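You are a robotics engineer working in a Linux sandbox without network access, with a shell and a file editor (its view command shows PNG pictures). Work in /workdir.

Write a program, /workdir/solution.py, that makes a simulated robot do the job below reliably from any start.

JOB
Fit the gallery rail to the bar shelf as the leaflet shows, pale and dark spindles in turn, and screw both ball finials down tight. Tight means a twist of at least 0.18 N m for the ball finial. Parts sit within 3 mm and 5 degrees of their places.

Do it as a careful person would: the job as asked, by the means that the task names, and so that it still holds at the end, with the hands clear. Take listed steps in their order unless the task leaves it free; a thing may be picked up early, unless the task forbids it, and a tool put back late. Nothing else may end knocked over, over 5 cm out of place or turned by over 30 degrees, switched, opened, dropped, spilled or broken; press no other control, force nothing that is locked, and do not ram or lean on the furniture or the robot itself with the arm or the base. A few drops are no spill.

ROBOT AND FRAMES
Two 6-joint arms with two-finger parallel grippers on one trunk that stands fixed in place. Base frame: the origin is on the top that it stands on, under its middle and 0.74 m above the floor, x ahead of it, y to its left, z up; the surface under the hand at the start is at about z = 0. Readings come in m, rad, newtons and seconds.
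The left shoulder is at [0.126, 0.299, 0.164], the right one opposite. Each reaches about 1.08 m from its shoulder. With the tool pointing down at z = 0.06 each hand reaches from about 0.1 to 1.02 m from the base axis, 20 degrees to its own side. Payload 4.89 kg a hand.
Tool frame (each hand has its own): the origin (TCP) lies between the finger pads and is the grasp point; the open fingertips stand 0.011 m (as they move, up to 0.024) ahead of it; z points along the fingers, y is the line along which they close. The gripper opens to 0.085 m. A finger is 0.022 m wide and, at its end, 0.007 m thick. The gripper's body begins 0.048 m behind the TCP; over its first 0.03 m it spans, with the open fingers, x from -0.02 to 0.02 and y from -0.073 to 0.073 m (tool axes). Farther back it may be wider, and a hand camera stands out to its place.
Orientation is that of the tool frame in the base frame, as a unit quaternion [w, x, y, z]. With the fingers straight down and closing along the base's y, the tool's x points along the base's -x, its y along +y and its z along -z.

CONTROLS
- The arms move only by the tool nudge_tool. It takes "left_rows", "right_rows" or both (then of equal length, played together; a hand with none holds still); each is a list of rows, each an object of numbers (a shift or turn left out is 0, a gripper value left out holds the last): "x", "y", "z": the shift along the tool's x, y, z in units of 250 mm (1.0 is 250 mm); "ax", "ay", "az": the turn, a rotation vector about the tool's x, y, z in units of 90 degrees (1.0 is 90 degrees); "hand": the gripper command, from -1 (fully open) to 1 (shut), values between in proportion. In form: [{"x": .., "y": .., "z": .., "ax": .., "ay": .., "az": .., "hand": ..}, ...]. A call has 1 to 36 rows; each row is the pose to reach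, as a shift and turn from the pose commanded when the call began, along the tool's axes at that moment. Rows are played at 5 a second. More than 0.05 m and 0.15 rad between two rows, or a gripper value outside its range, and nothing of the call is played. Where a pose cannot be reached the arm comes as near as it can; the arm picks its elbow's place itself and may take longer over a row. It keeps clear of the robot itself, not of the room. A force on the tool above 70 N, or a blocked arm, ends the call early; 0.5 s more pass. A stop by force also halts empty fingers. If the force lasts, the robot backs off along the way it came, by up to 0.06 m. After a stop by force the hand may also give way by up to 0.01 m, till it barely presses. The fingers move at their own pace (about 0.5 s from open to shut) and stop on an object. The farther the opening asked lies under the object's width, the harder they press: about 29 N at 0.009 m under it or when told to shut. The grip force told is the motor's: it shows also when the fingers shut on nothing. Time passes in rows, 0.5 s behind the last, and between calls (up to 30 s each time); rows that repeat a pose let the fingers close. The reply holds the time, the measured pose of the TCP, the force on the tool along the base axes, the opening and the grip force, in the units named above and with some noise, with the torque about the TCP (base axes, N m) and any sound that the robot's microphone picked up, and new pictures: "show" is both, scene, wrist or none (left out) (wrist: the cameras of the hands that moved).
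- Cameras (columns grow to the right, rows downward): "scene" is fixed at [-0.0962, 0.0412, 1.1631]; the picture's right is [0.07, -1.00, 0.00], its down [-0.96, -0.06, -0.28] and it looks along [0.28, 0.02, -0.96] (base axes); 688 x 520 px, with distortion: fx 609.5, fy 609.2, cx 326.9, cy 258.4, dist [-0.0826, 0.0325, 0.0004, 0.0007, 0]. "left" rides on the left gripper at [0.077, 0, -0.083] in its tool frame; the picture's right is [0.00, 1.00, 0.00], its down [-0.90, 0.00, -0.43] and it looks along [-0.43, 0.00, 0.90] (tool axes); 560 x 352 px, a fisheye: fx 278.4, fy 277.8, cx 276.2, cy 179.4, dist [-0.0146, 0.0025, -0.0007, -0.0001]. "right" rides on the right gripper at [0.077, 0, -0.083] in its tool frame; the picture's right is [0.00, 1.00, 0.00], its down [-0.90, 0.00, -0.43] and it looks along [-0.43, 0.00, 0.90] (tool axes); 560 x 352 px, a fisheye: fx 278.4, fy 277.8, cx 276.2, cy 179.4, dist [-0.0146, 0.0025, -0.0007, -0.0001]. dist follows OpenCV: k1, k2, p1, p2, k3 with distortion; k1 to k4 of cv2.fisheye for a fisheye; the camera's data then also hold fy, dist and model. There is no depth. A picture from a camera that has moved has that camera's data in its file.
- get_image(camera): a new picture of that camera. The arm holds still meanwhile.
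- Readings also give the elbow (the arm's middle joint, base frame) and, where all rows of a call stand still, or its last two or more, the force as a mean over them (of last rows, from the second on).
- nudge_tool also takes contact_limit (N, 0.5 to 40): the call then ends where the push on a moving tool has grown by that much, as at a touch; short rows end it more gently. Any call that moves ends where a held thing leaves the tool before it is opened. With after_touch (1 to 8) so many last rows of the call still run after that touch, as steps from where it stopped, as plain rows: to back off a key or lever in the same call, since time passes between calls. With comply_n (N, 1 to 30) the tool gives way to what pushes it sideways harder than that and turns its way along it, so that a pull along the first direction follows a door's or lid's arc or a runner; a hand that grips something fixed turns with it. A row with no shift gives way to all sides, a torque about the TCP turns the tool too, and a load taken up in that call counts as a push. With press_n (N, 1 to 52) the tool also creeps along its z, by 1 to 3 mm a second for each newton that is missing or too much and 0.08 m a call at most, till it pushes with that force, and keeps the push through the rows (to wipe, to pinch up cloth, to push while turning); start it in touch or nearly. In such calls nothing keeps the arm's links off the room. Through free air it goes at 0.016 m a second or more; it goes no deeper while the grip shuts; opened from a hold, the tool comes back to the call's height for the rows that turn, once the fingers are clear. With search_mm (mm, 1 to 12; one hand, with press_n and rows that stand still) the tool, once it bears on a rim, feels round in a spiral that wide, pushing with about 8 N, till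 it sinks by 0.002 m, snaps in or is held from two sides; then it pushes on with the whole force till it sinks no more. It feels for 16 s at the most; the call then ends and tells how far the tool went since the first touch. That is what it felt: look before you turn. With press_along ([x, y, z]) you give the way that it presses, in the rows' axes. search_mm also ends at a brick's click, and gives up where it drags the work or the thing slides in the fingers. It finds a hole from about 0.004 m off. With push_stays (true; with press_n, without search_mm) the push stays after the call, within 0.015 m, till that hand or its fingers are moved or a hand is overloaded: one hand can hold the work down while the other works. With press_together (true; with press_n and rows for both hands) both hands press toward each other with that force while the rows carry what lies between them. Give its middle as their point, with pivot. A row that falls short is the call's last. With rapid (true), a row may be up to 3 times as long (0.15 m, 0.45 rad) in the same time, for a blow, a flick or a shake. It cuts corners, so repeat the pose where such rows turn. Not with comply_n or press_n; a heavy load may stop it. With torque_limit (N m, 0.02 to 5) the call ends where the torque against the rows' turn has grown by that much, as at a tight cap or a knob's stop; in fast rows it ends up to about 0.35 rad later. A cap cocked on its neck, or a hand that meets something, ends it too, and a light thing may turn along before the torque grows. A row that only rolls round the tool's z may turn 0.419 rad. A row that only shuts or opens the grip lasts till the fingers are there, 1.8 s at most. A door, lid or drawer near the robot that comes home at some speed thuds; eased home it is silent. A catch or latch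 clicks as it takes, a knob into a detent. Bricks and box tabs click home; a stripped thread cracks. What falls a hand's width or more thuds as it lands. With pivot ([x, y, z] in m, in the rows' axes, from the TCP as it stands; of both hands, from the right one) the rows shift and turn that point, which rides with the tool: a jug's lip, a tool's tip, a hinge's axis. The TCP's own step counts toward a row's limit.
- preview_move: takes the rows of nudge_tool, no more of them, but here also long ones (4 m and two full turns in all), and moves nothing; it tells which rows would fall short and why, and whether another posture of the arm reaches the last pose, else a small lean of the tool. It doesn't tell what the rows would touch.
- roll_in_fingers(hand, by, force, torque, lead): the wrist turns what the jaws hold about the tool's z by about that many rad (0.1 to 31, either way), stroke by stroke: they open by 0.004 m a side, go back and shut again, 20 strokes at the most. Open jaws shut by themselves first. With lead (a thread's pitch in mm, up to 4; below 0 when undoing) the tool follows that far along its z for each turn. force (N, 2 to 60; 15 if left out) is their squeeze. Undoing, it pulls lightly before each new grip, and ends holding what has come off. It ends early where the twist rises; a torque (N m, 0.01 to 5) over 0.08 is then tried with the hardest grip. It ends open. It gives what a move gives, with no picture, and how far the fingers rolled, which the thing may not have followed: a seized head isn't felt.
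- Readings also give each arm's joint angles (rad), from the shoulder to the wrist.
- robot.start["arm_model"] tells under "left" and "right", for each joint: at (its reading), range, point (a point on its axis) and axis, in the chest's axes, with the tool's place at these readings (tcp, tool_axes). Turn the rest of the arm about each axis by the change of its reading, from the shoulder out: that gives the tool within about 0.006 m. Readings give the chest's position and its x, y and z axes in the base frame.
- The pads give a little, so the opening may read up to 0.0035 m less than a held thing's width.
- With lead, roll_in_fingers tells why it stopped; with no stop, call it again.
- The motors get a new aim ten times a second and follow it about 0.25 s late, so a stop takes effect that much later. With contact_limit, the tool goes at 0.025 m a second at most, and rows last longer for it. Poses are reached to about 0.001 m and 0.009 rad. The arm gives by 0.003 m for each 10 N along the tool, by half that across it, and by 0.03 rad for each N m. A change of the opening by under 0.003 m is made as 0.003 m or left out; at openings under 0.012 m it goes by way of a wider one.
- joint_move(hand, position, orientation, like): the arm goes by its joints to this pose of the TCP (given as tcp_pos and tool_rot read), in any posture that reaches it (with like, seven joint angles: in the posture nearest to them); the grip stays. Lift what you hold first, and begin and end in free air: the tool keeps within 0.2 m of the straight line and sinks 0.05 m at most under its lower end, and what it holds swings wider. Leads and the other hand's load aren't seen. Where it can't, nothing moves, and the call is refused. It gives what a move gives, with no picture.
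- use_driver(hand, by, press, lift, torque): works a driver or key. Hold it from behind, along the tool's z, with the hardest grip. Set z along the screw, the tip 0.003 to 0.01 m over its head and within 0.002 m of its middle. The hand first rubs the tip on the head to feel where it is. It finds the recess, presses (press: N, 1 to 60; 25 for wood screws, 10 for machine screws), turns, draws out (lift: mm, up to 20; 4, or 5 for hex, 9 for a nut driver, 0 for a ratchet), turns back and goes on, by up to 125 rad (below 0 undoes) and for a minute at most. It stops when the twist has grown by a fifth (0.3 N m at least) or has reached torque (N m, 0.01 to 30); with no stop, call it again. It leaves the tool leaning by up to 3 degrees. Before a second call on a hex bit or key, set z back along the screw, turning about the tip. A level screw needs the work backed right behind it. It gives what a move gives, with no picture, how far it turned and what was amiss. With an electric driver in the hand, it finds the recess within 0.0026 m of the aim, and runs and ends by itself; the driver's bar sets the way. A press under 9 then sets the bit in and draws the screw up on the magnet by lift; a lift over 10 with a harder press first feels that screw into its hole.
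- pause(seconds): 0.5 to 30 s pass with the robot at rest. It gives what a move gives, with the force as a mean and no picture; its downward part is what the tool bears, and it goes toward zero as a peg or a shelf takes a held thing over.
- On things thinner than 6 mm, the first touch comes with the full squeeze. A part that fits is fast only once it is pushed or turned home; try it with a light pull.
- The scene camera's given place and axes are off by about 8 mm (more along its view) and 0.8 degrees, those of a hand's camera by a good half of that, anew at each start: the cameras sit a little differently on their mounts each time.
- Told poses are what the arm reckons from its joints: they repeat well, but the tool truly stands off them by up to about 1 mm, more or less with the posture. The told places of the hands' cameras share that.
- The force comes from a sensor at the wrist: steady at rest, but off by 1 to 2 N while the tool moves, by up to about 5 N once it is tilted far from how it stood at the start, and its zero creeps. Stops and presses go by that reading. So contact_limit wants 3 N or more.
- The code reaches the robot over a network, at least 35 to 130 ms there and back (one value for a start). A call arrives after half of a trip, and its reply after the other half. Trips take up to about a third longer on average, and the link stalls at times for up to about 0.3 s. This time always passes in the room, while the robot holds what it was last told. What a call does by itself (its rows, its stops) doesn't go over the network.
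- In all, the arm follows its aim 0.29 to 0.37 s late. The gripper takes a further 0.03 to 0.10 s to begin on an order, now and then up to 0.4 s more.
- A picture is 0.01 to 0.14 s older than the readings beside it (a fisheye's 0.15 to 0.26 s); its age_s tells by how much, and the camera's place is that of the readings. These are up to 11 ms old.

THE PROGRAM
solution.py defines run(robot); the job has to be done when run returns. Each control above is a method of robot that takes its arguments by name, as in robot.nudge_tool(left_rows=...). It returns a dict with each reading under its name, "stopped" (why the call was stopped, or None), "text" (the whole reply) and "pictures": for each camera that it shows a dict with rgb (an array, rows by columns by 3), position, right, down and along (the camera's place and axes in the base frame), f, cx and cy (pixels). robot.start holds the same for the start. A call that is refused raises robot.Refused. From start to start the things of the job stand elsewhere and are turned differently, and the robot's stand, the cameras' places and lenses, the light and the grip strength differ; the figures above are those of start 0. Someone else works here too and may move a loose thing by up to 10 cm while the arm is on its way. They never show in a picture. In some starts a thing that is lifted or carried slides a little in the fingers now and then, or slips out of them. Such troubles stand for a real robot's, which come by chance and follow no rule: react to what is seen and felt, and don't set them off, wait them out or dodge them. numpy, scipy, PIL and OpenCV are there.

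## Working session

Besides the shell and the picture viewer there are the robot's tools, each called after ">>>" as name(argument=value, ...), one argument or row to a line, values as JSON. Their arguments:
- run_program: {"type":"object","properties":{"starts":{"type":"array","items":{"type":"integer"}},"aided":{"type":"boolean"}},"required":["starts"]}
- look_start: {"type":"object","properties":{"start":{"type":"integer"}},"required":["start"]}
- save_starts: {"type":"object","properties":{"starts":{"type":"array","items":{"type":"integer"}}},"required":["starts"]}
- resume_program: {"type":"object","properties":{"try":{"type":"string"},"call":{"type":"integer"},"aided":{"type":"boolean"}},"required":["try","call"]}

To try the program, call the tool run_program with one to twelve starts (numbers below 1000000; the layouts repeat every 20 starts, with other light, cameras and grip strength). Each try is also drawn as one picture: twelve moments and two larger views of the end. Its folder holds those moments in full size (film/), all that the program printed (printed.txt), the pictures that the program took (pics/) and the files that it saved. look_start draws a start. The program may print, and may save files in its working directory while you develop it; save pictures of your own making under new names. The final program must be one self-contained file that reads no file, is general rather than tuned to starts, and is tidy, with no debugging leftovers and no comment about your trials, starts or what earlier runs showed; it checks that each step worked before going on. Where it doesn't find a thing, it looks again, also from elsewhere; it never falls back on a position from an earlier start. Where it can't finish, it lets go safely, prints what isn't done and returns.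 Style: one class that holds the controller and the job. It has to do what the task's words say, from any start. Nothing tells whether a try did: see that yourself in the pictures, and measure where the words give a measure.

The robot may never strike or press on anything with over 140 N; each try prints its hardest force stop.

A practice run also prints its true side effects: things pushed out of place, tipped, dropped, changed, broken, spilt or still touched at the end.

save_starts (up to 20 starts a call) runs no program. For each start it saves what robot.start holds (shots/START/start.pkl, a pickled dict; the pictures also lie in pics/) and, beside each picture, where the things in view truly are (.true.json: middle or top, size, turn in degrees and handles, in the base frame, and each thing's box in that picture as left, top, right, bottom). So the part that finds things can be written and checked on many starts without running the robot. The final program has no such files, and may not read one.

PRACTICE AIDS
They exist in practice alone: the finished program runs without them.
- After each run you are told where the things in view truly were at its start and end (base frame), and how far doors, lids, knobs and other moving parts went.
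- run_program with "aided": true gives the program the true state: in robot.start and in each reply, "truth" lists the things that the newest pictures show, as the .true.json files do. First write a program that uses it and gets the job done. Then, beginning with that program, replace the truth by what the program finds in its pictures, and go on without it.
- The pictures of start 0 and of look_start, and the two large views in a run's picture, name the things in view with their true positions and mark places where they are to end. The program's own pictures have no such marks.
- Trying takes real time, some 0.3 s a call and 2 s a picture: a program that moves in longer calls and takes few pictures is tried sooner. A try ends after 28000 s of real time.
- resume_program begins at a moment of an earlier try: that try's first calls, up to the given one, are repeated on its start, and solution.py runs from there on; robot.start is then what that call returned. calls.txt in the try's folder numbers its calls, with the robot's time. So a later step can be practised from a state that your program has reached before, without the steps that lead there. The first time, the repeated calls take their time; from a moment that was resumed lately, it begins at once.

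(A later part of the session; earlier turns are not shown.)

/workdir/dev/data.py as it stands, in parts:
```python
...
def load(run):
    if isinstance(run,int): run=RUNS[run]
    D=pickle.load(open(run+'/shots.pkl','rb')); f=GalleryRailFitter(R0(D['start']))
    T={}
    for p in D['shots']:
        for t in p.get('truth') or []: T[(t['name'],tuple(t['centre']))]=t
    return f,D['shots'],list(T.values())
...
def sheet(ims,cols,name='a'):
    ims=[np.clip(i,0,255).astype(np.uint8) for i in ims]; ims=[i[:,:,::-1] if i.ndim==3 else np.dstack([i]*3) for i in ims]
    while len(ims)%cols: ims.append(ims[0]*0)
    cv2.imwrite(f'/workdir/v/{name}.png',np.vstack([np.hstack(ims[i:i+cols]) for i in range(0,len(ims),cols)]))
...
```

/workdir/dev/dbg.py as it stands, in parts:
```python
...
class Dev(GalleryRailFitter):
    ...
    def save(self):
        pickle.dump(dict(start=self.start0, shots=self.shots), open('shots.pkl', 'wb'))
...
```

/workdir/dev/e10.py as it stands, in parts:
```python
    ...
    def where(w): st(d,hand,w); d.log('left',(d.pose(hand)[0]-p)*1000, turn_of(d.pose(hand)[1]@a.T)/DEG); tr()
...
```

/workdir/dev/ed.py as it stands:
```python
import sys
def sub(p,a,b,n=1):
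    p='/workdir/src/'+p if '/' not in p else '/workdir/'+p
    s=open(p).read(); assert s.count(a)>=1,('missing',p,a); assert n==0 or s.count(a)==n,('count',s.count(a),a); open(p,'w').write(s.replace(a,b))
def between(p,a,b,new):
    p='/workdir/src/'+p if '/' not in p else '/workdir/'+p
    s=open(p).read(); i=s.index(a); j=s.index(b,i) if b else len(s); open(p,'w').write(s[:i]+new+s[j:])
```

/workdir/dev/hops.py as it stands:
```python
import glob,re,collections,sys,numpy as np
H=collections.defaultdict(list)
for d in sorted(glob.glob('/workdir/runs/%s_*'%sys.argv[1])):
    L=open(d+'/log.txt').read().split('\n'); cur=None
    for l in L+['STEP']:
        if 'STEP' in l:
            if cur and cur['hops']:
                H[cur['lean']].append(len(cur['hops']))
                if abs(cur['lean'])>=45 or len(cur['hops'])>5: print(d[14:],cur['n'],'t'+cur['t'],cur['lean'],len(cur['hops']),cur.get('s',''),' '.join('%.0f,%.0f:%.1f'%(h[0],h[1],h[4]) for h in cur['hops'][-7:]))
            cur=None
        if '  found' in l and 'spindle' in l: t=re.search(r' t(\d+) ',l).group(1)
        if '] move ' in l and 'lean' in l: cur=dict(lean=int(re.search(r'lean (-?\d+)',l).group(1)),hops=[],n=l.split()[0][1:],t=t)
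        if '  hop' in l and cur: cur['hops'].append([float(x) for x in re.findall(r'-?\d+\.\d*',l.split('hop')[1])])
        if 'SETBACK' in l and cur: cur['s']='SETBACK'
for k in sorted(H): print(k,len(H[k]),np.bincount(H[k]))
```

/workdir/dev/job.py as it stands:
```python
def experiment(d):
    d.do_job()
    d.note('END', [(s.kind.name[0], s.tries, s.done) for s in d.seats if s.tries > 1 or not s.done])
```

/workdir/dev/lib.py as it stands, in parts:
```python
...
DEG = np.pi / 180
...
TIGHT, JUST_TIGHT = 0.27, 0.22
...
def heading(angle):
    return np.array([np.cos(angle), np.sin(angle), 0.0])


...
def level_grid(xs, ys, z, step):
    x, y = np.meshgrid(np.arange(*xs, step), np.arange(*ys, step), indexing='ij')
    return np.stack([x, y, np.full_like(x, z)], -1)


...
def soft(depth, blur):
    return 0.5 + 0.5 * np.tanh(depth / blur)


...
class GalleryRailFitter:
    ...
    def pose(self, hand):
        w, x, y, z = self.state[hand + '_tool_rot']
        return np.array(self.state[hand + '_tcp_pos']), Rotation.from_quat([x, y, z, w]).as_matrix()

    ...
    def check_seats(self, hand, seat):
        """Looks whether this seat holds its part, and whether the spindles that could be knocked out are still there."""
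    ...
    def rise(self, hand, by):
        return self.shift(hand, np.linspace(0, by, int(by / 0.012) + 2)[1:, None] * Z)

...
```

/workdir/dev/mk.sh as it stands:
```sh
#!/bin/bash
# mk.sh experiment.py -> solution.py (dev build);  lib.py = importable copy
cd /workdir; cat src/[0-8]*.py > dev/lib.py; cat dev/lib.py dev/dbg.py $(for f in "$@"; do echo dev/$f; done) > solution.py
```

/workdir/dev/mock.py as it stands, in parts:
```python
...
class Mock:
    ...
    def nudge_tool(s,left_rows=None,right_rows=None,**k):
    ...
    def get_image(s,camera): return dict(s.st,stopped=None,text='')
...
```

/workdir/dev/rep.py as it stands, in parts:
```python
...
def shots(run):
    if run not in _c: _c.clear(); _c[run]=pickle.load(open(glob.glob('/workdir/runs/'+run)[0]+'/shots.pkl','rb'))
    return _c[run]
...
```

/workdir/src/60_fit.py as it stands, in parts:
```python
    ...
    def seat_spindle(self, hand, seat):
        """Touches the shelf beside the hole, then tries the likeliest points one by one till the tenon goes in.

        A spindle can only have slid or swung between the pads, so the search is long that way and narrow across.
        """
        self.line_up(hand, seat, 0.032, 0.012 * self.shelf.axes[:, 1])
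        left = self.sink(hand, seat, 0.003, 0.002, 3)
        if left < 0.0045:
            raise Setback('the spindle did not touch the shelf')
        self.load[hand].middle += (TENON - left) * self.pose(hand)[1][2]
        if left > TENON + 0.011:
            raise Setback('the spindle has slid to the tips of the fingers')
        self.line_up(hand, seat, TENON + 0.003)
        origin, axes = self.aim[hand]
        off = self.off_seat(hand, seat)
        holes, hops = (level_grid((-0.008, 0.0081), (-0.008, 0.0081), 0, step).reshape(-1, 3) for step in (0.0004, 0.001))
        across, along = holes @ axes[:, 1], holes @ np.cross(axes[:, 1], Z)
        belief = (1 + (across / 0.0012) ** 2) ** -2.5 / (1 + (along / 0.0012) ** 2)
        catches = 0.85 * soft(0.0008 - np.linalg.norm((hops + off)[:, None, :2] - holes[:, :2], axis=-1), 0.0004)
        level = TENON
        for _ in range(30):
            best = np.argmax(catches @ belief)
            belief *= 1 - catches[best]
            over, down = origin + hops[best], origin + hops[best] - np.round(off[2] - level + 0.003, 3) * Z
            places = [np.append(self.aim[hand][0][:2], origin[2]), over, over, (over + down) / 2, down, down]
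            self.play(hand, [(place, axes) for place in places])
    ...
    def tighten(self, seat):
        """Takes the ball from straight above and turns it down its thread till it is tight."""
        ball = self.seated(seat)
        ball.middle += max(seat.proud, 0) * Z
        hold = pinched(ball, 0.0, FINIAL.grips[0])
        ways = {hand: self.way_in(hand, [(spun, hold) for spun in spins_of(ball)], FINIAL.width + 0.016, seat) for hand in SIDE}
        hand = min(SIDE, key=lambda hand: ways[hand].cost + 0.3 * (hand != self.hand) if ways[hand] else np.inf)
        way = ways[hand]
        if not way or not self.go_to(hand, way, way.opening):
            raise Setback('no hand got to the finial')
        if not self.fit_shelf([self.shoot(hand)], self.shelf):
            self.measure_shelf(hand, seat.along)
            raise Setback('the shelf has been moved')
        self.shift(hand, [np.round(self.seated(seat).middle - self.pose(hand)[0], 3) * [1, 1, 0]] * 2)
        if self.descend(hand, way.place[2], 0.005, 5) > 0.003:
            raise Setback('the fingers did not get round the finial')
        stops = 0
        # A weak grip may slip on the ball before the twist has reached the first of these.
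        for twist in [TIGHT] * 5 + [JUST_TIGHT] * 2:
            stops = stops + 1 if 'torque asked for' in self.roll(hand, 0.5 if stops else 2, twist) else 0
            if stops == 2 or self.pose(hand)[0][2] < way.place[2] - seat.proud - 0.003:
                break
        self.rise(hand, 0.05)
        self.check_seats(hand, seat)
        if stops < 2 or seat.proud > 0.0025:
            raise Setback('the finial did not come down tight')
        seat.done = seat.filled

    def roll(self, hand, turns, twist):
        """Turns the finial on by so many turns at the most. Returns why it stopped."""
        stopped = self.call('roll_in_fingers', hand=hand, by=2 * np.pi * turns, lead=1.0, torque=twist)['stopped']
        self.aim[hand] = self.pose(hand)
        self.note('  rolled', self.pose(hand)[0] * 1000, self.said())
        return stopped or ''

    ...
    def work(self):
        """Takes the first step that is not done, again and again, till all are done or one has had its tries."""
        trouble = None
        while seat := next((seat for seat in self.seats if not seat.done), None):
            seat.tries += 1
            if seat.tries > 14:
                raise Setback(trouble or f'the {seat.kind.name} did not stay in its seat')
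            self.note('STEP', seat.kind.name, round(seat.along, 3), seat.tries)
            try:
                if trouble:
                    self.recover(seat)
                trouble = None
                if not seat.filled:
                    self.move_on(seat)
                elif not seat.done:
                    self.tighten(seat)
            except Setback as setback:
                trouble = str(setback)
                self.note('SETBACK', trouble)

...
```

View /workdir/v/a.png

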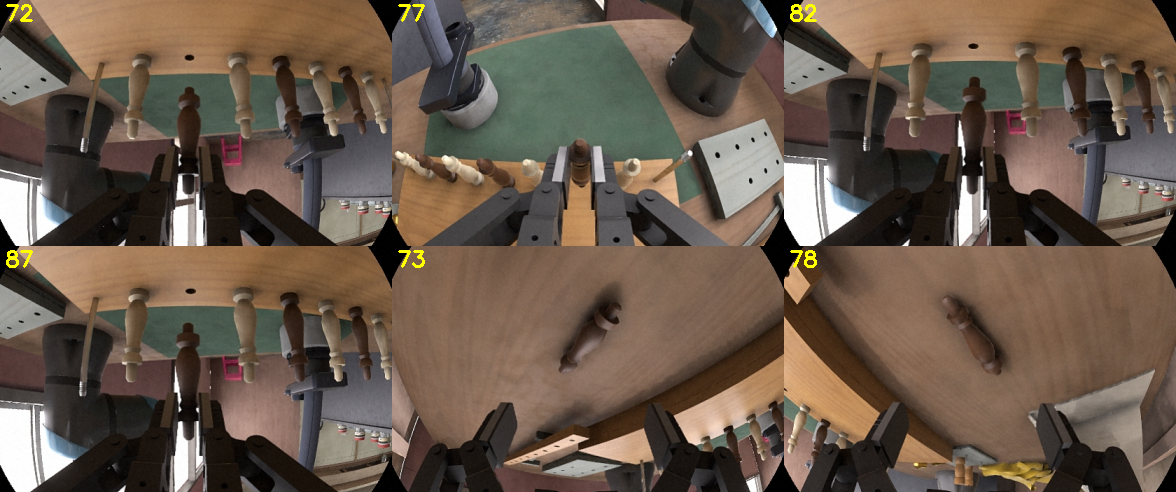

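```bash
cd /workdir/dev; cat > t14.py <<'EOF'
from data import *
import re
S=pickle.load(open('/workdir/runs/026_start16/shots.pkl','rb'))['shots']
for i in (72,77,82,87):
    s=S[i]
    print(i,s['call'],[(np.round(np.array(t['centre'])*1000).astype(int).tolist(),t.get('tilt'),t.get('yaw')) for t in s['truth'] if 'dark' in t['name'] and t['centre'][2]>.08], {k:v for k,v in [t for t in s['truth'] if 'dark' in t['name'] and t['centre'][2]>.08][0].items() if k not in('name','centre')})
L=open('/workdir/runs/026_start16/log.txt').read().split('\n')
for a,b in ((264,293),(322,351),(378,407)):
    print([tuple(map(lambda v:round(float(v)),re.findall(r'-?\d+\.\d*',l.split('hop')[1])[2:4])) for l in L if ' hop ' in l and a<=int(l[1:].split()[0])<=b])
ims=[]
for i in (72,77,82,87):
    im=S[i]['rgb'][60:300,200:340].astype(np.float32); ims.append(cv2.resize(np.clip(im*1.5,0,255),None,fx=2,fy=2,interpolation=cv2.INTER_CUBIC))
sheet(ims,4)
EOF
python t14.py; grep -n "^\(259\|314\|372\|426\) " ../runs/026_start16/allcalls.txt | cut -c1-200
```

```text
72 259 [([179, 152, 105], 4, -26.0)] {'size': [0.018, 0.018, 0.083], 'yaw': -26.0, 'tilt': 4, 'foot_top_z': [0.063, 0.147]}
77 314 [([180, 152, 103], 1, -26.0)] {'size': [0.018, 0.018, 0.083], 'yaw': -26.0, 'tilt': 1, 'foot_top_z': [0.062, 0.145]}
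82 372 [([181, 151, 105], 1, -26.0)] {'size': [0.018, 0.018, 0.083], 'yaw': -26.0, 'tilt': 1, 'foot_top_z': [0.063, 0.147]}
87 426 [([180, 153, 105], 1, -26.0)] {'size': [0.018, 0.018, 0.083], 'yaw': -26.0, 'tilt': 1, 'foot_top_z': [0.064, 0.147]}
[(-1, 0), (0, 0), (-2, 1), (-1, 0), (1, -1), (-1, 0), (-2, 1), (-1, -1), (2, -1), (1, 1), (-4, 0), (0, -1), (4, -2), (-3, 0), (-5, 0), (0, 0), (1, 0), (5, -1), (-6, 2), (0, 2), (-2, -1), (2, 0), (2, -2), (-7, 2), (-2, 0), (6, -2), (-4, 1), (0, 1), (5, -1), (-4, 0)]
[(0, 0), (0, 0), (1, 0), (-2, 1), (-1, 0), (0, -1), (2, -1), (0, 0), (-2, 1), (-1, 0), (4, -1), (1, 0), (-3, 1), (-1, 1), (-1, -1), (1, -1), (4, -1), (-5, 1), (2, -1), (-2, 0), (0, 1), (6, -2), (-6, 2), (5, -1), (-2, -1), (0, -2), (-1, 2), (-7, 2), (2, 1), (3, 0)]
[(0, 0), (1, 0), (-1, 0), (-2, 1), (2, 0), (1, 1), (-2, 1), (-1, 0), (3, -1), (0, -1), (-4, 0), (3, -1), (-1, 0), (0, 2), (-5, 2), (2, 1), (2, -2), (5, -1), (0, -1), (-3, 2), (-6, 2), (-2, 0), (1, 1), (6, -1), (4, 0), (-5, 0), (-2, 1), (3, -1), (6, -2), (-6, 2)]
259:259 719.1 get_image right 0 {} [198.1 147.  138.5] [-0.8 -1.7  0.1] [ 10. -12. -20.] 0.0148 [  47.    22.8   98.6   96.1   51.3 -126.8] None []
314:314 843.3 get_image right 0 {} [198.3 147.1 133.8] [-1.  -1.8 -0.1] [  5. -10. -23.] 0.0148 [44.7 26.  97.2 87.9 44.9 44.8] None []
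372:372 966.1 get_image right 0 {} [199.5 146.8 135.3] [-1.1 -1.2  0.7] [ -2. -18. -15.] 0.0148 [  44.6   26.1   96.9   87.3   45.  -135.4] None []
426:426 1089.7 get_image right 0 {} [198.6 147.8 135.4] [-0.9 -1.  -0.1] [  0.  -5. -15.] 0.0148 [  44.7   26.    96.9   87.6   44.8 -135.3] None []
```

View /workdir/v/a.png

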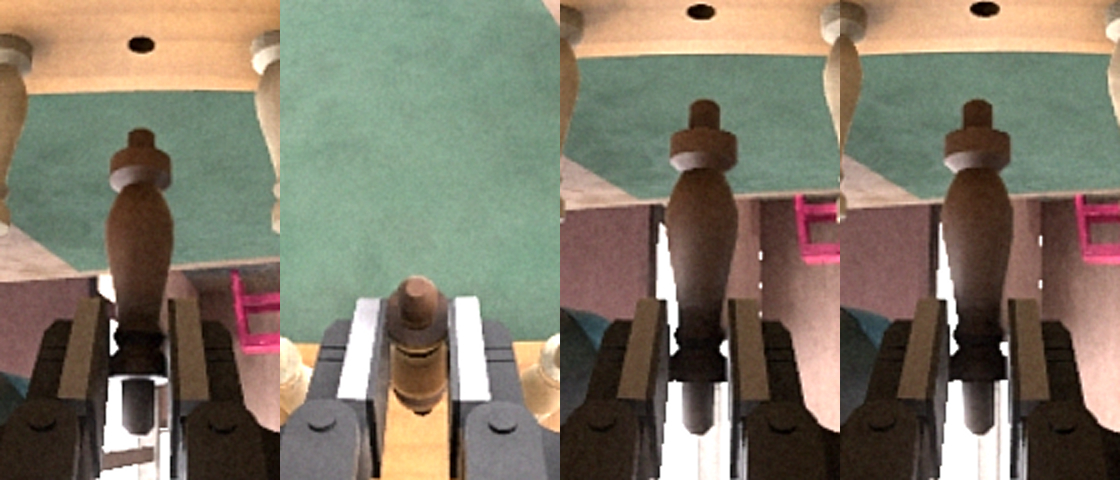

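```bash
cd /workdir; for r in 023 024 025; do python dev/hops.py $r 2>/dev/null | grep " t9[0-9] " | cut -c1-150; done; cat > solution.py <<'EOF'
import numpy as np
from scipy.spatial.transform import Rotation
def run(robot):
    st = dict(robot.start); w,x,y,z = st['right_tool_rot']; R = Rotation.from_quat([x,y,z,w]).as_matrix()
    fwd = R[:,2]*[1,1,0]; fwd /= np.linalg.norm(fwd); Z = np.array([0,0,1.]); aim = np.zeros(3)
    def go(ps):
        nonlocal aim
        st.update(robot.nudge_tool(right_rows=[dict(zip('xyz', map(float, R.T @ (p-aim) / .25))) for p in ps])); aim = ps[-1]
    def show(tag):
        r = robot.get_image(camera='right')
        print(tag, [(np.round((np.array(t['centre'])-st['right_tcp_pos'])*1000,1).tolist(), t.get('tilt')) for t in r['truth'] if t['name'].startswith('dark') and t['centre'][1]>.13], st['right_tcp_pos'], st['right_contact_force'])
    go([.003*Z]*2); show('start')
    for aside in (1, 2, 0):
        for k in range(10):
            over = .003*Z; down = np.round(-.003*Z + fwd*aside*.001, 3)
            go([over, over, over, 0*Z, down, down])
        f = st['right_contact_force']; go([0*Z, over, over]); show('aside %d %s' % (aside, f))
EOF
```

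```text
023_start5 176 t92 -55 1  0,0:7.2
023_start6 207 t93 -55 1  -0,0:7.1
024_start11 704 t92 -55 2  -0,0:9.6 1,0:7.1
024_start14 259 t94 -55 5  -0,-0:9.8 1,1:9.6 1,-0:9.5 -1,1:9.5 2,-0:6.8
024_start17 240 t91 -55 9  1,0:9.9 0,-1:9.6 -2,0:9.6 2,0:9.7 -1,-1:9.3 -3,0:9.4 0,1:7.0
024_start9 241 t92 55 8  1,0:9.6 -0,-1:9.9 -1,0:9.7 2,0:9.7 1,-1:9.7 -2,0:9.8 3,0:7.0
025_start14 194 t92 -55 1  -0,0:6.7
025_start14 257 t93 -55 3  0,-0:9.5 -1,1:9.7 1,-0:8.7
025_start14 282 t92 -55 1  0,0:6.9
025_start17 158 t91 -55 7 SETBACK -0,0:9.7 1,-1:9.9 -1,0:9.7 -0,-1:9.3 1,0:9.3 -2,1:9.4 2,-1:9.2
025_start17 224 t92 -55 10 SETBACK -1,1:9.7 2,-1:9.6 -0,0:9.6 -2,1:9.4 -0,-1:9.3 3,-2:9.3 -0,1:9.1
025_start17 292 t92 -55 7 SETBACK 0,-0:9.9 -1,1:9.9 0,-0:9.8 -2,1:9.8 1,-0:9.6 -1,-0:9.7 2,-1:9.2
025_start17 367 t92 -55 1  0,-0:7.2
025_start2 156 t92 -55 1  0,-0:7.3
```

>>> resume_program(
  try="026_start16",
  call=374,
  aided=true,
)

```text
start 16: the program ran to its end; ended at 1035 s after 38 calls; force stops 0; side effects: gr spindle1 is still touched; picture: runs/032_start16/film.png
truly, at the start (base frame, m): bar shelf middle [0.212, 0.057, 0.06], turned -104.0 degrees; pale spindle middle [0.206, 0.499, 0.053], turned -93.0 degrees; dark spindle middle [0.266, 0.497, 0.053], turned -93.0 degrees; pale spindle middle [0.204, 0.45, 0.053], turned -93.0 degrees; dark spindle middle [0.264, 0.447, 0.053], turned -93.0 degrees; pale spindle middle [0.202, 0.4, 0.053], turned -93.0 degrees; dark spindle middle [0.262, 0.397, 0.053], turned -93.0 degrees; pale spindle middle [0.199, 0.35, 0.053], turned -93.0 degrees; end post middle [0.221, -0.207, 0.039], turned -173.0 degrees; end post middle [0.185, -0.299, 0.03], turned -111.0 degrees; hand rail middle [0.379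, 0.363, 0.017], turned 84.0 degrees; ball finial middle [0.197, -0.157, 0.022], turned -27.0 degrees; ball finial middle [0.088, -0.212, 0.013], turned -23.0 degrees; net curtain middle [0.541, 0.679, 0.67], its own corners [[0.423, 0.696, 0.17], [0.641, 0.685, 0.164], [0.663, 0.681, 1.163], [0.44, 0.678, 1.17]], 1% lying open; rail rest middle [0.356, 0.374, 0.007], turned -84.0 degrees
truly, at the end (base frame, m): bar shelf middle [0.212, 0.057, 0.06], turned -104.0 degrees; pale spindle middle [0.19, 0.193, 0.066], turned -93.0 degrees; dark spindle middle [0.195, 0.147, 0.08], turned -27.0 degrees; pale spindle middle [0.169, 0.111, 0.066], turned -17.0 degrees; dark spindle middle [0.159, 0.07, 0.066], turned 42.0 degrees; pale spindle middle [0.149, 0.03, 0.066], turned -11.0 degrees; dark spindle middle [0.139, -0.011, 0.066], turned 86.0 degrees; pale spindle middle [0.129, -0.052, 0.066], turned -3.0 degrees; end post middle [0.221, -0.207, 0.039], turned -173.0 degrees; end post middle [0.185, -0.299, 0.03], turned -111.0 degrees; hand rail middle [0.379, 0.363, 0.017], turned 84.0 degrees; ball finial middle [0.197, -0.157, 0.022], turned -27.0 degrees; ball finial middle [0.088, -0.212, 0.013], turned -23.0 degrees; rail rest middle [0.356, 0.374, 0.007], turned -84.0 degrees; spindle block middle [0.233, 0.423, 0.011], turned -93.0 degrees; peg board middle [0.218, -0.22, 0.012], turned -94.0 degrees
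start [([-18.7, 4.3, -29.6], 1)] [0.2097, 0.1457, 0.1086] [-0.9, -1.3, 0.5]
aside 1 [-0.5, -1.0, 8.1] [([-18.5, 4.3, -29.6], 4)] [0.2095, 0.1447, 0.1086] [-1.0, -1.4, 0.3]
aside 2 [-0.8, -2.4, 4.3] [([-14.6, 2.6, -28.5], 11)] [0.2096, 0.1454, 0.1085] [-0.7, -1.4, 0.3]
aside 0 [-1.3, -1.8, 4.1] [([-14.5, 1.7, -28.8], 13)] [0.2095, 0.1453, 0.1088] [-0.9, -1.8, 0.0]
```

```bash
cd /workdir; cat > solution.py <<'EOF'
import numpy as np
from scipy.spatial.transform import Rotation
from PIL import Image
def run(robot):
    st = dict(robot.start); w,x,y,z = st['right_tool_rot']; R = Rotation.from_quat([x,y,z,w]).as_matrix()
    fwd = R[:,2]*[1,1,0]; fwd /= np.linalg.norm(fwd); Z = np.array([0,0,1.]); aim = np.zeros(3); ims = []
    def go(ps):
        nonlocal aim
        st.update(robot.nudge_tool(right_rows=[dict(zip('xyz', map(float, R.T @ (p-aim) / .25))) for p in ps])); aim = ps[-1]
    def show(tag):
        r = robot.get_image(camera='right'); ims.append(r['pictures']['right']['rgb'][70:290, 235:305])
        Image.fromarray(np.hstack(ims)).save('strip.png')
        print(tag, [(np.round((np.array(t['centre'])-st['right_tcp_pos'])*1000).tolist(), t.get('tilt')) for t in r['truth'] if t['name'].startswith('dark') and t['centre'][1]>.13])
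    go([.003*Z]*3); show('start')
    for aside, deep in ((0, 2), (0, 2), (0, 3), (0, 3), (-1, 3), (-1, 3)):
        for k in range(6):
            over = .003*Z; down = np.round(-.001*deep*Z + fwd*aside*.001, 3)
            go([over, over, over, 0*Z, down, down])
        f = st['right_contact_force'], st['right_tcp_pos']; go([0*Z, over, over, over]); show('aside %d deep %d %s' % (aside, deep, f))
EOF
```

```text
(no output)
```

>>> resume_program(
  try="026_start16",
  call=374,
  aided=true,
)

```text
start 16: the program ran to its end; ended at 1052 s after 50 calls; force stops 0; side effects: gr spindle1 is still touched; picture: runs/033_start16/film.png
truly, at the start (base frame, m): bar shelf middle [0.212, 0.057, 0.06], turned -104.0 degrees; pale spindle middle [0.206, 0.499, 0.053], turned -93.0 degrees; dark spindle middle [0.266, 0.497, 0.053], turned -93.0 degrees; pale spindle middle [0.204, 0.45, 0.053], turned -93.0 degrees; dark spindle middle [0.264, 0.447, 0.053], turned -93.0 degrees; pale spindle middle [0.202, 0.4, 0.053], turned -93.0 degrees; dark spindle middle [0.262, 0.397, 0.053], turned -93.0 degrees; pale spindle middle [0.199, 0.35, 0.053], turned -93.0 degrees; end post middle [0.221, -0.207, 0.039], turned -173.0 degrees; end post middle [0.185, -0.299, 0.03], turned -111.0 degrees; hand rail middle [0.379, 0.363, 0.017], turned 84.0 degrees; ball finial middle [0.197, -0.157, 0.022], turned -27.0 degrees; ball finial middle [0.088, -0.212, 0.013], turned -23.0 degrees; net curtain middle [0.541, 0.679, 0.67], its own corners [[0.423, 0.696, 0.17], [0.641, 0.685, 0.164], [0.663, 0.681, 1.163], [0.44, 0.678, 1.17]], 1% lying open; rail rest middle [0.356, 0.374, 0.007], turned -84.0 degrees
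truly, at the end (base frame, m): bar shelf middle [0.212, 0.057, 0.06], turned -104.0 degrees; pale spindle middle [0.19, 0.193, 0.066], turned -93.0 degrees; dark spindle middle [0.191, 0.149, 0.08], turned -26.0 degrees; pale spindle middle [0.169, 0.111, 0.066], turned -17.0 degrees; dark spindle middle [0.159, 0.07, 0.066], turned 42.0 degrees; pale spindle middle [0.149, 0.03, 0.066], turned -11.0 degrees; dark spindle middle [0.139, -0.011, 0.066], turned 86.0 degrees; pale spindle middle [0.129, -0.052, 0.066], turned -3.0 degrees; end post middle [0.221, -0.207, 0.039], turned -173.0 degrees; end post middle [0.185, -0.299, 0.03], turned -111.0 degrees; hand rail middle [0.379, 0.363, 0.017], turned 84.0 degrees; ball finial middle [0.197, -0.157, 0.022], turned -27.0 degrees; ball finial middle [0.088, -0.212, 0.013], turned -23.0 degrees; rail rest middle [0.356, 0.374, 0.007], turned -84.0 degrees; spindle block middle [0.233, 0.423, 0.011], turned -93.0 degrees; peg board middle [0.218, -0.22, 0.012], turned -94.0 degrees
start [([-19.0, 5.0, -30.0], 1)]
aside 0 deep 2 ([-1.3, -2.2, 6.2], [0.2101, 0.1452, 0.1056]) [([-19.0, 5.0, -30.0], 2)]
aside 0 deep 2 ([-1.5, -2.5, 7.1], [0.2105, 0.1453, 0.1054]) [([-19.0, 4.0, -30.0], 3)]
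aside 0 deep 3 ([-1.4, -2.6, 7.6], [0.2099, 0.1454, 0.1052]) [([-19.0, 4.0, -30.0], 3)]
aside 0 deep 3 ([-0.9, -2.6, 7.0], [0.2102, 0.145, 0.1051]) [([-18.0, 4.0, -30.0], 4)]
aside -1 deep 3 ([-2.2, -2.7, 7.9], [0.2108, 0.1452, 0.1048]) [([-18.0, 3.0, -29.0], 4)]
aside -1 deep 3 ([-2.3, -2.5, 7.2], [0.211, 0.1453, 0.1044]) [([-19.0, 4.0, -29.0], 4)]
```

```bash
cd /workdir; python -c "
from PIL import Image
im=Image.open('runs/033_start16/strip.png'); im.resize((im.width*12//5,im.height*12//5),Image.BICUBIC).point(lambda v:min(255,int(v*1.5))).save('v/a.png')"
```

```text
(no output)
```

View /workdir/v/a.png

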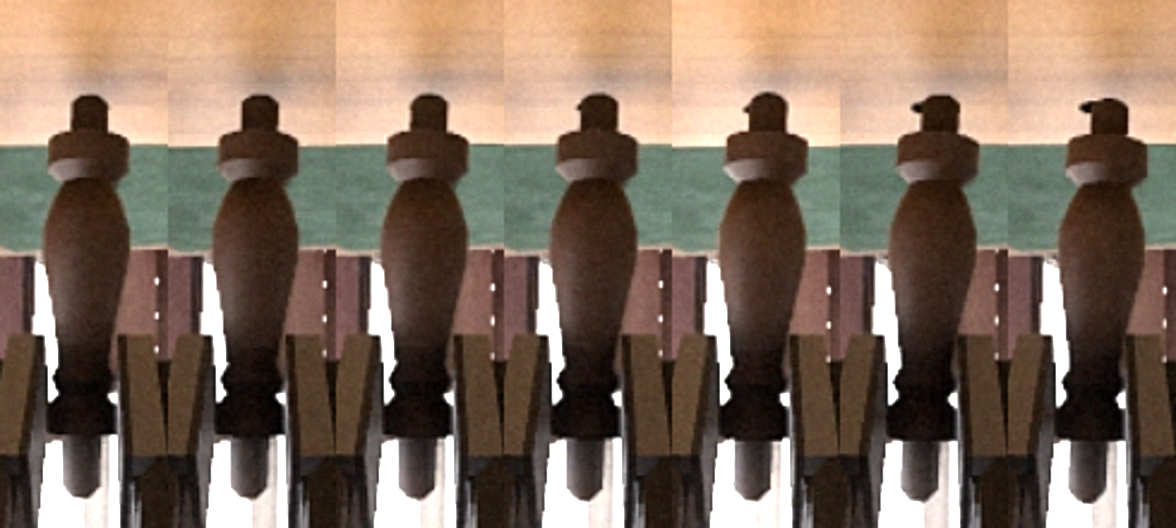

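```bash
cd /workdir; dev/mk.sh job.py; cd dev; cat > t15.py <<'EOF'
from lib import *
rng=np.random.default_rng(1)
holes, hops = (level_grid((-0.008, 0.0081), (-0.008, 0.0081), 0, step).reshape(-1, 3) for step in (0.0004, 0.001))
def seq(y,off,sa,pa,sl,pl,blur,N=30):
    across, along = holes @ y, holes @ np.cross(y, Z)
    belief = (1 + (across / sa) ** 2) ** -pa / (1 + (along / sl) ** 2)**pl
    catches = 0.85 * soft(0.0008 - np.linalg.norm((hops + off)[:, None, :2] - holes[:, :2], axis=-1), 0.0004)
    out=[]
    for _ in range(N):
        b=np.argmax(catches@belief); belief*=1-catches[b]; out.append(hops[b]+off)
        if blur: belief=cv2.GaussianBlur(belief.reshape(41,41),(0,0),blur).ravel()
    return np.array(out)
def test(args):
    res={k:[] for k in ('plain','swung','drift')}
    for a in np.arange(0,90,11)*DEG:
        y=heading(a); x=np.cross(y,Z); off=np.append(rng.uniform(-.0005,.0005,2),0); S=seq(y,off,*args); n=np.arange(len(S))
        for k in res:
            M=400
            al=rng.normal(0,{'plain':.0005,'swung':.003,'drift':.001}[k],M); ac=rng.normal(0,{'plain':.0005,'swung':.0005,'drift':.0008}[k],M)
            dc=rng.normal(0,.0002 if k=='drift' else .00004,M); dl=rng.normal(0,.00008 if k=='drift' else .00004,M); g=20*(1-np.exp(-n/20))
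            H=(al[:,None]+dl[:,None]*g)[...,None]*x+(ac[:,None]+dc[:,None]*g)[...,None]*y
            hit=np.linalg.norm((S+rng.normal(0,.0003,H.shape)-H)[...,:2],axis=-1)<.00085
            res[k]+=list(np.where(hit.any(1),hit.argmax(1)+1,99))
    print(args,{k:'%.2f n%.1f'%(np.mean(np.array(v)<99),np.mean([u for u in v if u<99])) for k,v in res.items()})
for a in [(.0012,2.5,.0012,1,0),(.0012,1.5,.0012,1,0),(.0012,1,.0012,1,0),(.0015,1.5,.002,1.2,0),(.0012,2.5,.0012,1,.6),(.0012,2.5,.0012,1,.9),(.0012,1.5,.0012,1,.6),(.0012,1.5,.0012,1,0,45),(.0012,1.5,.0012,1,.6,45)]: test(a)
EOF
python t15.py
```

```text
(0.0012, 2.5, 0.0012, 1, 0) {'plain': '1.00 n2.5', 'swung': '0.90 n7.4', 'drift': '0.84 n3.8'}
(0.0012, 1.5, 0.0012, 1, 0) {'plain': '0.99 n2.2', 'swung': '0.86 n8.2', 'drift': '0.88 n4.0'}
(0.0012, 1, 0.0012, 1, 0) {'plain': '0.98 n2.3', 'swung': '0.81 n8.8', 'drift': '0.90 n4.4'}
(0.0015, 1.5, 0.002, 1.2, 0) {'plain': '0.98 n2.5', 'swung': '0.86 n7.7', 'drift': '0.89 n4.1'}
(0.0012, 2.5, 0.0012, 1, 0.6) {'plain': '0.99 n2.4', 'swung': '0.88 n7.9', 'drift': '0.86 n3.8'}
(0.0012, 2.5, 0.0012, 1, 0.9) {'plain': '1.00 n2.5', 'swung': '0.87 n7.9', 'drift': '0.84 n4.0'}
(0.0012, 1.5, 0.0012, 1, 0.6) {'plain': '1.00 n2.3', 'swung': '0.84 n8.1', 'drift': '0.88 n3.9'}
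(0.0012, 1.5, 0.0012, 1, 0, 45) {'plain': '1.00 n2.3', 'swung': '0.92 n9.9', 'drift': '0.88 n4.3'}
(0.0012, 1.5, 0.0012, 1, 0.6, 45) {'plain': '1.00 n2.5', 'swung': '0.91 n10.4', 'drift': '0.89 n4.5'}
```

```bash
cd /workdir/dev; python - <<'EOF'
from ed import *
sub('60_fit.py', "** 2) ** -2.5 / (1 + (along", "** 2) ** -1.5 / (1 + (along")
sub('60_fit.py', "A spindle can only have slid or swung between the pads, so the search is long that way and narrow across.", "A spindle swings between the pads more readily than it rocks across them, so the search is longest that way.")
EOF
cd ..; for s in 2 17; do awk '/STEP ball finial/{f=1} f' runs/026_start$s/log.txt | grep -v "  seat \|shelf 0\|rejected\|lined up\|still" | cut -c1-150 | tail -n +12; echo; done
```

```text
[371 1130 #102]   rolled [ 118.3 -118.7  140.1] ['head pan, tilt: [0.098, 1.157]', 'fingers rolled: 0.0', 'strokes: 2', 'stopped: the twist at the wri
[374 1135 #103] STEP ball finial -0.168 1
[382 1162 #106]   found ball finial [ 148.  -173.    12.6] t80 m0.84 err[ 1.   0.  -0.4] tilt 81
[383 1172 #106] sweep left [-44.9   2.5   0. ] 0.6 [  1.9  34.1 -94. ]
[387 1180 #106] STEP ball finial -0.168 2
[394 1198 #109]   found ball finial [ 137.9 -170.5   12.4] t79 m0.85 err[ 0.9 -0.5 -0.6] tilt 81
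[394 1198 #109] move left lean 55 open 37 cost 2.5/5.2 to bench [400. 100.  17.] t0
[398 1208 #110] SETBACK the fingers stopped 6 mm short of the ball finial
[398 1208 #110] STEP ball finial -0.168 3
[406 1232 #113]   found ball finial [ 137.6 -170.8   12. ] t80 m0.85 err[ 0.6 -0.8 -1. ] tilt 81
[408 1246 #113] sweep left [90.  -1.5  0. ] 1.1 [  0.6  34.2 -94. ]
[412 1259 #113] STEP ball finial -0.168 4
[418 1273 #116]   found ball finial [ 226.7 -167.5   12.9] t88 m0.80 err[-0.3 -1.5 -0.1] tilt 90
[419 1280 #116] sweep left [90.  -0.7  0. ] 0.6 [  -0.    0. -100.]
[423 1293 #116] STEP ball finial -0.168 5
[429 1310 #119]   found ball finial [ 312.7 -164.6   12.6] t90 m0.88 err[ 0.7 -0.6 -0.4] tilt 90
[429 1310 #119] move left lean -45 open 45 cost 1.0/3.2 to bench [440. 140.  17.] t0
[433 1319 #120]   gripped 0.0275 [-0.5  0.1  2.9] [0.4 0.3 1.4]
[437 1334 #120]   set down [0.3 0.5 0.2] [1.8 0.3 1.2]
[439 1337 #120] STEP ball finial -0.168 6
[447 1363 #123]   found ball finial [440.3 139.8  17.5] t0 m0.85 err[ 0.3 -0.2  0.5] tilt 0
[447 1363 #123] move right lean -0 open 45 cost 0.0/0.1 to seat [135.  216.1 124.5] t0
[451 1371 #124]   gripped 0.0275 [-0.6  0.2  1. ] [-0.2  0.2  0.3]
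[453 1376 #124] STOPPED nudge_tool stopped in row 12 (right hand): the held thing left the tool; the commanded pose is now the measured one
[453 1376 #124] SETBACK the right arm was stopped on its way: stopped in row 12 (right hand): the held thing left the tool; the commanded pose is now 
[453 1376 #124] STEP ball finial -0.168 7
[464 1393 #128]   closer 0.0
[470 1401 #131]   found ball finial [283.7 204.4  19. ] t162 m0.80 err[-0.3  0.4  2. ] tilt 161
[476 1415 #134]   found ball finial [283.8 204.5  17.9] t160 m0.74 err[-0.2  0.5  0.9] tilt 161
[476 1415 #134] move right lean -110 open 45 cost 2.1/6.1 to bench [400. 100.  13.] t81
[480 1426 #135]   gripped 0.0275 [ 0.9 -0.1 -0.2] [ 0.3 -0.4 -0.2]
[485 1442 #135]   set down [-0.4 -0.1  0.1] [-0.3 -0.8  0.7]
[487 1445 #135] STEP ball finial -0.168 8
[493 1457 #138]   found ball finial [398.5 100.4  13.2] t79 m0.85 err[ 0.5 -0.6  0.2] tilt 81
[493 1457 #138] move right lean -45 open 45 cost 0.8/2.7 to bench [440.  60.  17.] t0
[497 1470 #139]   gripped 0.0272 [-0.2  0.3  1.7] [ 0.2 -0.1 -0.1]
[502 1487 #139]   set down [ 0.1  0.1 -0.3] [-0.9  0.6  3.1]
[504 1490 #139] STEP ball finial -0.168 9
[510 1505 #142]   found ball finial [440.5  60.1  17.4] t0 m0.83 err[0.5 0.1 0.4] tilt 0
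[510 1505 #142] move right lean -0 open 45 cost 0.0/0.1 to seat [135.4 218.  125.3] t0
[514 1513 #143]   gripped 0.0275 [-1.  -0.6  1.8] [ 0.5 -0.3  0.3]
[521 1526 #144]   sank [-0.6 -0.   9.8] [-1.2  0.1 -0.6]
[522 1531 #144]   felt [-0.4 -0.4  6. ] [-0.7  0.5  1.2] ['the right tool went since the first touch: [0.0001, -0.0004, 0.0]', 'head pan, tilt: [0.098
[526 1536 #145] STEP ball finial -0.168 10
[531 1595 #146]   rolled [135.2 217.6 144.4] ['head pan, tilt: [0.098, 1.157]', 'fingers rolled: 12.566', 'strokes: 5']
[532 1646 #146]   rolled [134.1 217.5 143.3] ['head pan, tilt: [0.098, 1.157]', 'fingers rolled: 12.566', 'strokes: 5']
[533 1698 #146]   rolled [134.6 217.3 140.6] ['head pan, tilt: [0.098, 1.157]', 'fingers rolled: 12.566', 'strokes: 5']
[534 1710 #146]   rolled [134.5 217.2 140.5] ['head pan, tilt: [0.098, 1.157]', 'fingers rolled: 0.017', 'strokes: 2', 'stopped: the twist at the wris
[535 1721 #146]   rolled [134.3 217.2 140.3] ['head pan, tilt: [0.098, 1.157]', 'fingers rolled: 0.0', 'strokes: 2', 'stopped: the twist at the wrist 
[540 1734 #147] END [('e', 2, True), ('b', 2, np.True_), ('b', 10, np.True_)]
[540 1734 #147] real 1960.1716

[383 1000 #106] STEP ball finial 0.168 3
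[388 1066 #107]   rolled [ 170.3 -119.7  144.3] ['fingers rolled: 12.566', 'strokes: 6']
[389 1116 #107]   rolled [ 169.6 -119.5  141.7] ['fingers rolled: 12.566', 'strokes: 6']
[390 1166 #107]   rolled [ 169.6 -119.6  141.3] ['fingers rolled: 12.566', 'strokes: 6']
[391 1181 #107]   rolled [ 168.6 -119.6  141.2] ['fingers rolled: 0.593', 'strokes: 2', 'stopped: the twist at the wrist rose to the torque asked for'
[392 1210 #107]   rolled [ 167.7 -120.   140.3] ['fingers rolled: 3.142', 'strokes: 5']
[393 1222 #107]   rolled [ 167.2 -120.1  140.3] ['fingers rolled: 0.017', 'strokes: 2', 'stopped: the twist at the wrist rose to the torque asked for'
[394 1234 #107]   rolled [ 166.8 -120.1  140.2] ['fingers rolled: 0.017', 'strokes: 2', 'stopped: the twist at the wrist rose to the torque asked for'
[397 1242 #108] STEP ball finial -0.168 1
[404 1264 #111]   found ball finial [ 239.5 -164.5   17.8] t157 m0.70 err[-0.5 -0.5  1.8] tilt 162
[405 1273 #111] sweep left [ 89.  -13.5   0. ] 0.6 [  5.1  33.8 -94. ]
[409 1282 #111] STEP ball finial -0.168 2
[415 1297 #114]   found ball finial [ 248.8 -161.    18.1] t160 m0.79 err[ 0.8 -0.   1.1] tilt 161
[415 1297 #114] move left lean -110 open 45 cost 2.3/7.1 to bench [440. 100.  13.] t81
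[419 1310 #115]   gripped 0.028 [-3.4 -1.1  1.5] [-0.2 -0.7  1. ]
[423 1323 #115]   set down [ 0.5 -0.1  1.2] [ 0.  -1.2  2.7]
[425 1326 #115] STEP ball finial -0.168 3
[431 1341 #118]   found ball finial [438.7  99.2  13.1] t81 m0.89 err[0.7 0.2 0.1] tilt 81
[431 1341 #118] move left lean 35 open 45 cost 0.8/3.0 to bench [440. 160.  17.] t0
[435 1352 #119]   gripped 0.0272 [-2.5  0.8 -1.1] [-0.7 -0.4 -0.3]
[439 1366 #119]   set down [-0.6  0.1  0.1] [ 0.  -0.6  1.9]
[441 1368 #119] STEP ball finial -0.168 4
[455 1410 #125]   found ball finial [500.  133.5  17.5] t0 m0.86 err[-0.   0.5  0.5] tilt 0
[455 1410 #125] SETBACK the ball finial was not where it had been
[455 1410 #125] STEP ball finial -0.168 5
[463 1431 #128]   found ball finial [500.  133.6  16.9] t0 m0.84 err[ 0.   0.6 -0.1] tilt 0
[463 1431 #128] move right lean -12 open 45 cost 0.1/0.3 to seat [167.8 217.2 124.9] t0
[467 1439 #129]   gripped 0.0269 [1.6 0.4 0.2] [0.9 0.7 1.9]
[472 1451 #130]   sank [ 0.6 -0.5  5.7] [ 1.2  0.6 -1.6]
[476 1460 #131] STEP ball finial -0.168 6
[481 1517 #132]   rolled [167.4 217.7 145.1] ['fingers rolled: 12.566', 'strokes: 5']
[482 1566 #132]   rolled [166.  217.1 143.6] ['fingers rolled: 12.566', 'strokes: 5']
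[483 1616 #132]   rolled [165.5 216.9 141.1] ['fingers rolled: 12.566', 'strokes: 5']
[484 1642 #132]   rolled [165.9 216.1 140.5] ['fingers rolled: 1.641', 'strokes: 3', 'stopped: the twist at the wrist rose to the torque asked for']
[485 1667 #132]   rolled [165.  216.4 140. ] ['fingers rolled: 3.142', 'strokes: 3']
[486 1708 #132]   rolled [164.1 216.  140.1] ['fingers rolled: 2.845', 'strokes: 6', 'stopped: the twist at the wrist rose to the torque asked for']
[487 1745 #132]   rolled [164.2 216.7 138.8] ['fingers rolled: 3.142', 'strokes: 5']
[490 1751 #133] SETBACK the finial did not come down tight
[490 1751 #133] STEP ball finial -0.168 7
[496 1788 #134]   rolled [165.1 218.  139.6] ['fingers rolled: 1.641', 'strokes: 3', 'stopped: the twist at the wrist rose to the torque asked for']
[497 1822 #134]   rolled [164.9 217.6 138.9] ['fingers rolled: 2.897', 'strokes: 5', 'stopped: the twist at the wrist rose to the torque asked for']
[502 1836 #135] END [('e', 2, True), ('b', 3, np.True_), ('b', 7, np.True_)]
[502 1836 #135] real 2139.6095
```

```bash
cd /workdir/dev; python - <<'EOF'
from ed import *
between('60_fit.py', "        stops = 0\n        # A weak grip", "        self.rise(hand, 0.05)\n        self.check_seats(hand, seat)\n        if stops < 2", """        stops, twist = 0, TIGHT
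        for _ in range(10):
            stopped = 'torque asked for' in self.roll(hand, 2 if twist == TIGHT and not stops else 0.5, twist)
            beyond = way.place[2] - seat.proud - self.pose(hand)[0][2]
            # Fingers that roll on after a stop, or beyond the thread's end, slip on the ball: their grip is weak.
            if not stopped and (stops or beyond > 0.002):
                twist = JUST_TIGHT
            stops = stops + 1 if stopped else 0
            if stops == 2 or beyond > 0.005:
                break
""")
sub('60_fit.py', "if seat.tries > 14:", "if seat.tries > 20:")
EOF
cd ..; grep -h "rolled" runs/02[456]_*/log.txt | sed "s/.*rolled \[ *[-0-9.]* *[-0-9.]* *\([0-9.]*\) *\].*fingers rolled: \([0-9.]*\)'.*strokes: \([0-9]*\)'\(.*\)/\1 \2 \4/; s/, 'stopped: the twist at the wrist rose to the torque asked for'\]/S/; s/\]$//" | awk '{printf "%s%s ", ($2>12?"-":sprintf("%.1f",$2)), $3; if($3=="S"&&p=="S"){printf "@%s | ",$1; p=""} else p=$3}' | fold -w 200; echo; for s in 14 16 26; do grep -B3 -A2 "SETBACK the ball finial\|SETBACK the fingers" runs/026_start$s/log.txt | grep -v "  seat \|shelf 0" | cut -c1-150; echo; done
```

```text
- - - 0.0S 0.0S @141.1 | - - - 0.2S 0.0S @141.5 | - - - 0.7S 3.0S @138.1 | - - - 0.1S 0.0S @139.2 | - - - 0.1S 0.0S @139.5 | - - - 0.1S 0.0S @141. | - - - 0.2S 0.0S @141.1 | - - - 0.2S 0.0S @140.1 | -
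 - - 0.1S 0.0S @142.9 | - - - 0.1S 0.0S @140.9 | - - - 0.9S 3.1 0.0S 2.6S @138.1 | - - - 0.1S 0.0S @140.6 | - - - 0.1S 0.0S @141.1 | - - - 0.1S 0.0S @140. | - - - 0.1S 0.0S @141.4 | - - - 0.0S 0.0S @1
41. | - - - 0.0S 0.0S @141.2 | - - - 0.0S 0.0S @142.4 | - - - 0.0S 0.0S @142.3 | - - - 0.1S 0.0S @141.8 | - - - 0.0S 0.3S @141. | - - - 0.1S 0.0S @141.2 | - - - 4.5S 0.6S @139.9 | - - - 0.2S 3.1 0.0S 
0.0S @140.7 | - - - 0.1S 0.0S @141.6 | - - - 0.0S 0.0S @140.8 | - - - 0.0S 0.0S @140.7 | - - - 0.1S 0.0S @140.5 | - - - 0.0S 0.5S @144.8 | - - - 0.0S 0.0S @141.4 | - - - 0.0S 0.0S @138.9 | - - - 0.0S 
0.0S @139.4 | - - - 0.1S 0.0S @143.1 | - - - 0.1S 0.0S @142.6 | - - - 0.0S 0.0S @142.9 | - - - 0.0S 0.0S @144.3 | - - - 0.0S 0.0S @142.1 | - - - 0.1S 0.0S @141.7 | - - - 0.2S 0.0S @140.9 | - - - 0.0S 
0.0S @139.5 | - - - 0.2S 3.1 0.0S 0.0S @141.9 | - - - 0.0S 0.0S @143.1 | - - - 0.1S 0.0S @141.2 | - - - 0.1S 0.0S @141.8 | - - - 0.1S 3.1 0.0S 0.0S @140.3 | - - - 0.0S 0.0S @144. | - - - 0.0S 0.0S @14
2.7 | - - - 0.2S 0.0S @143.6 | - - - 0.1S 0.0S @142.4 | - - - 0.1S 0.0S @141.6 | - - - 0.6S 3.1 0.0S 0.0S @140.2 | - - - 1.6S 3.1 2.8S 3.1 1.6S 2.9S @138.9 | - - - 0.1S 0.0S @138.3 | - - - 0.1S 0.0S @
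144.8 | - - - 0.0S 0.0S @140.1 | - - - 0.0S 0.0S @140.3 | - - - 0.0S 0.0S @141.2 | - - - 0.1S 0.0S @140.9 | - - - 0.0S 0.0S @142. | - - - 0.1S 0.0S @141.7 | - - - 0.0S 0.0S @144. | - - - 0.0S 0.0S @14
3.3 | 
[411 1283 #110] STEP ball finial -0.168 2
[419 1308 #113]   rejected ball finial [398.9  99.8   3.1] t0 m0.00 err[ 27.9 -90.2 -13.9] tilt 0
[426 1326 #116]   found ball finial [371.  191.6  15.3] t31 m0.84 err[ 0.   1.6 -1.7] tilt 0
[426 1326 #116] SETBACK the ball finial was not where it had been
[426 1326 #116] STEP ball finial -0.168 3
[434 1348 #119]   found ball finial [371.  190.   16.9] t0 m0.80 err[-0.  -0.  -0.1] tilt 0

[609 1562 #145] move left lean -0 open 45 cost 0.0/0.1 to seat [118.9 -92.4 124.8] t0
[611 1566 #146]   still 0.0
[617 1585 #149]   found ball finial [416.8 211.8  17.1] t0 m0.88 err[ 0.8 -0.2  0.1] tilt 0
[617 1585 #149] SETBACK the ball finial has been moved
[617 1585 #149] STEP ball finial 0.168 4
[623 1600 #152]   found ball finial [416.6 211.6  17.3] t0 m0.84 err[ 0.6 -0.4  0.3] tilt 0

[394 1244 #112]   found ball finial [ 164.4 -259.    21.5] t81 m0.91 err[ 0.4  1.  -0.5] tilt 81
[394 1244 #112] move left lean 90 open 45 cost 0.7/5.1 to bench [400.  80.  13.] t81
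[396 1250 #113]   still 0.83
[398 1253 #113] SETBACK the fingers stopped 26 mm short of the ball finial
[398 1253 #113] STEP ball finial -0.168 2
[406 1276 #116]   found ball finial [ 164.4 -259.2   21.2] t80 m0.89 err[ 0.4  0.8 -0.8] tilt 81
```

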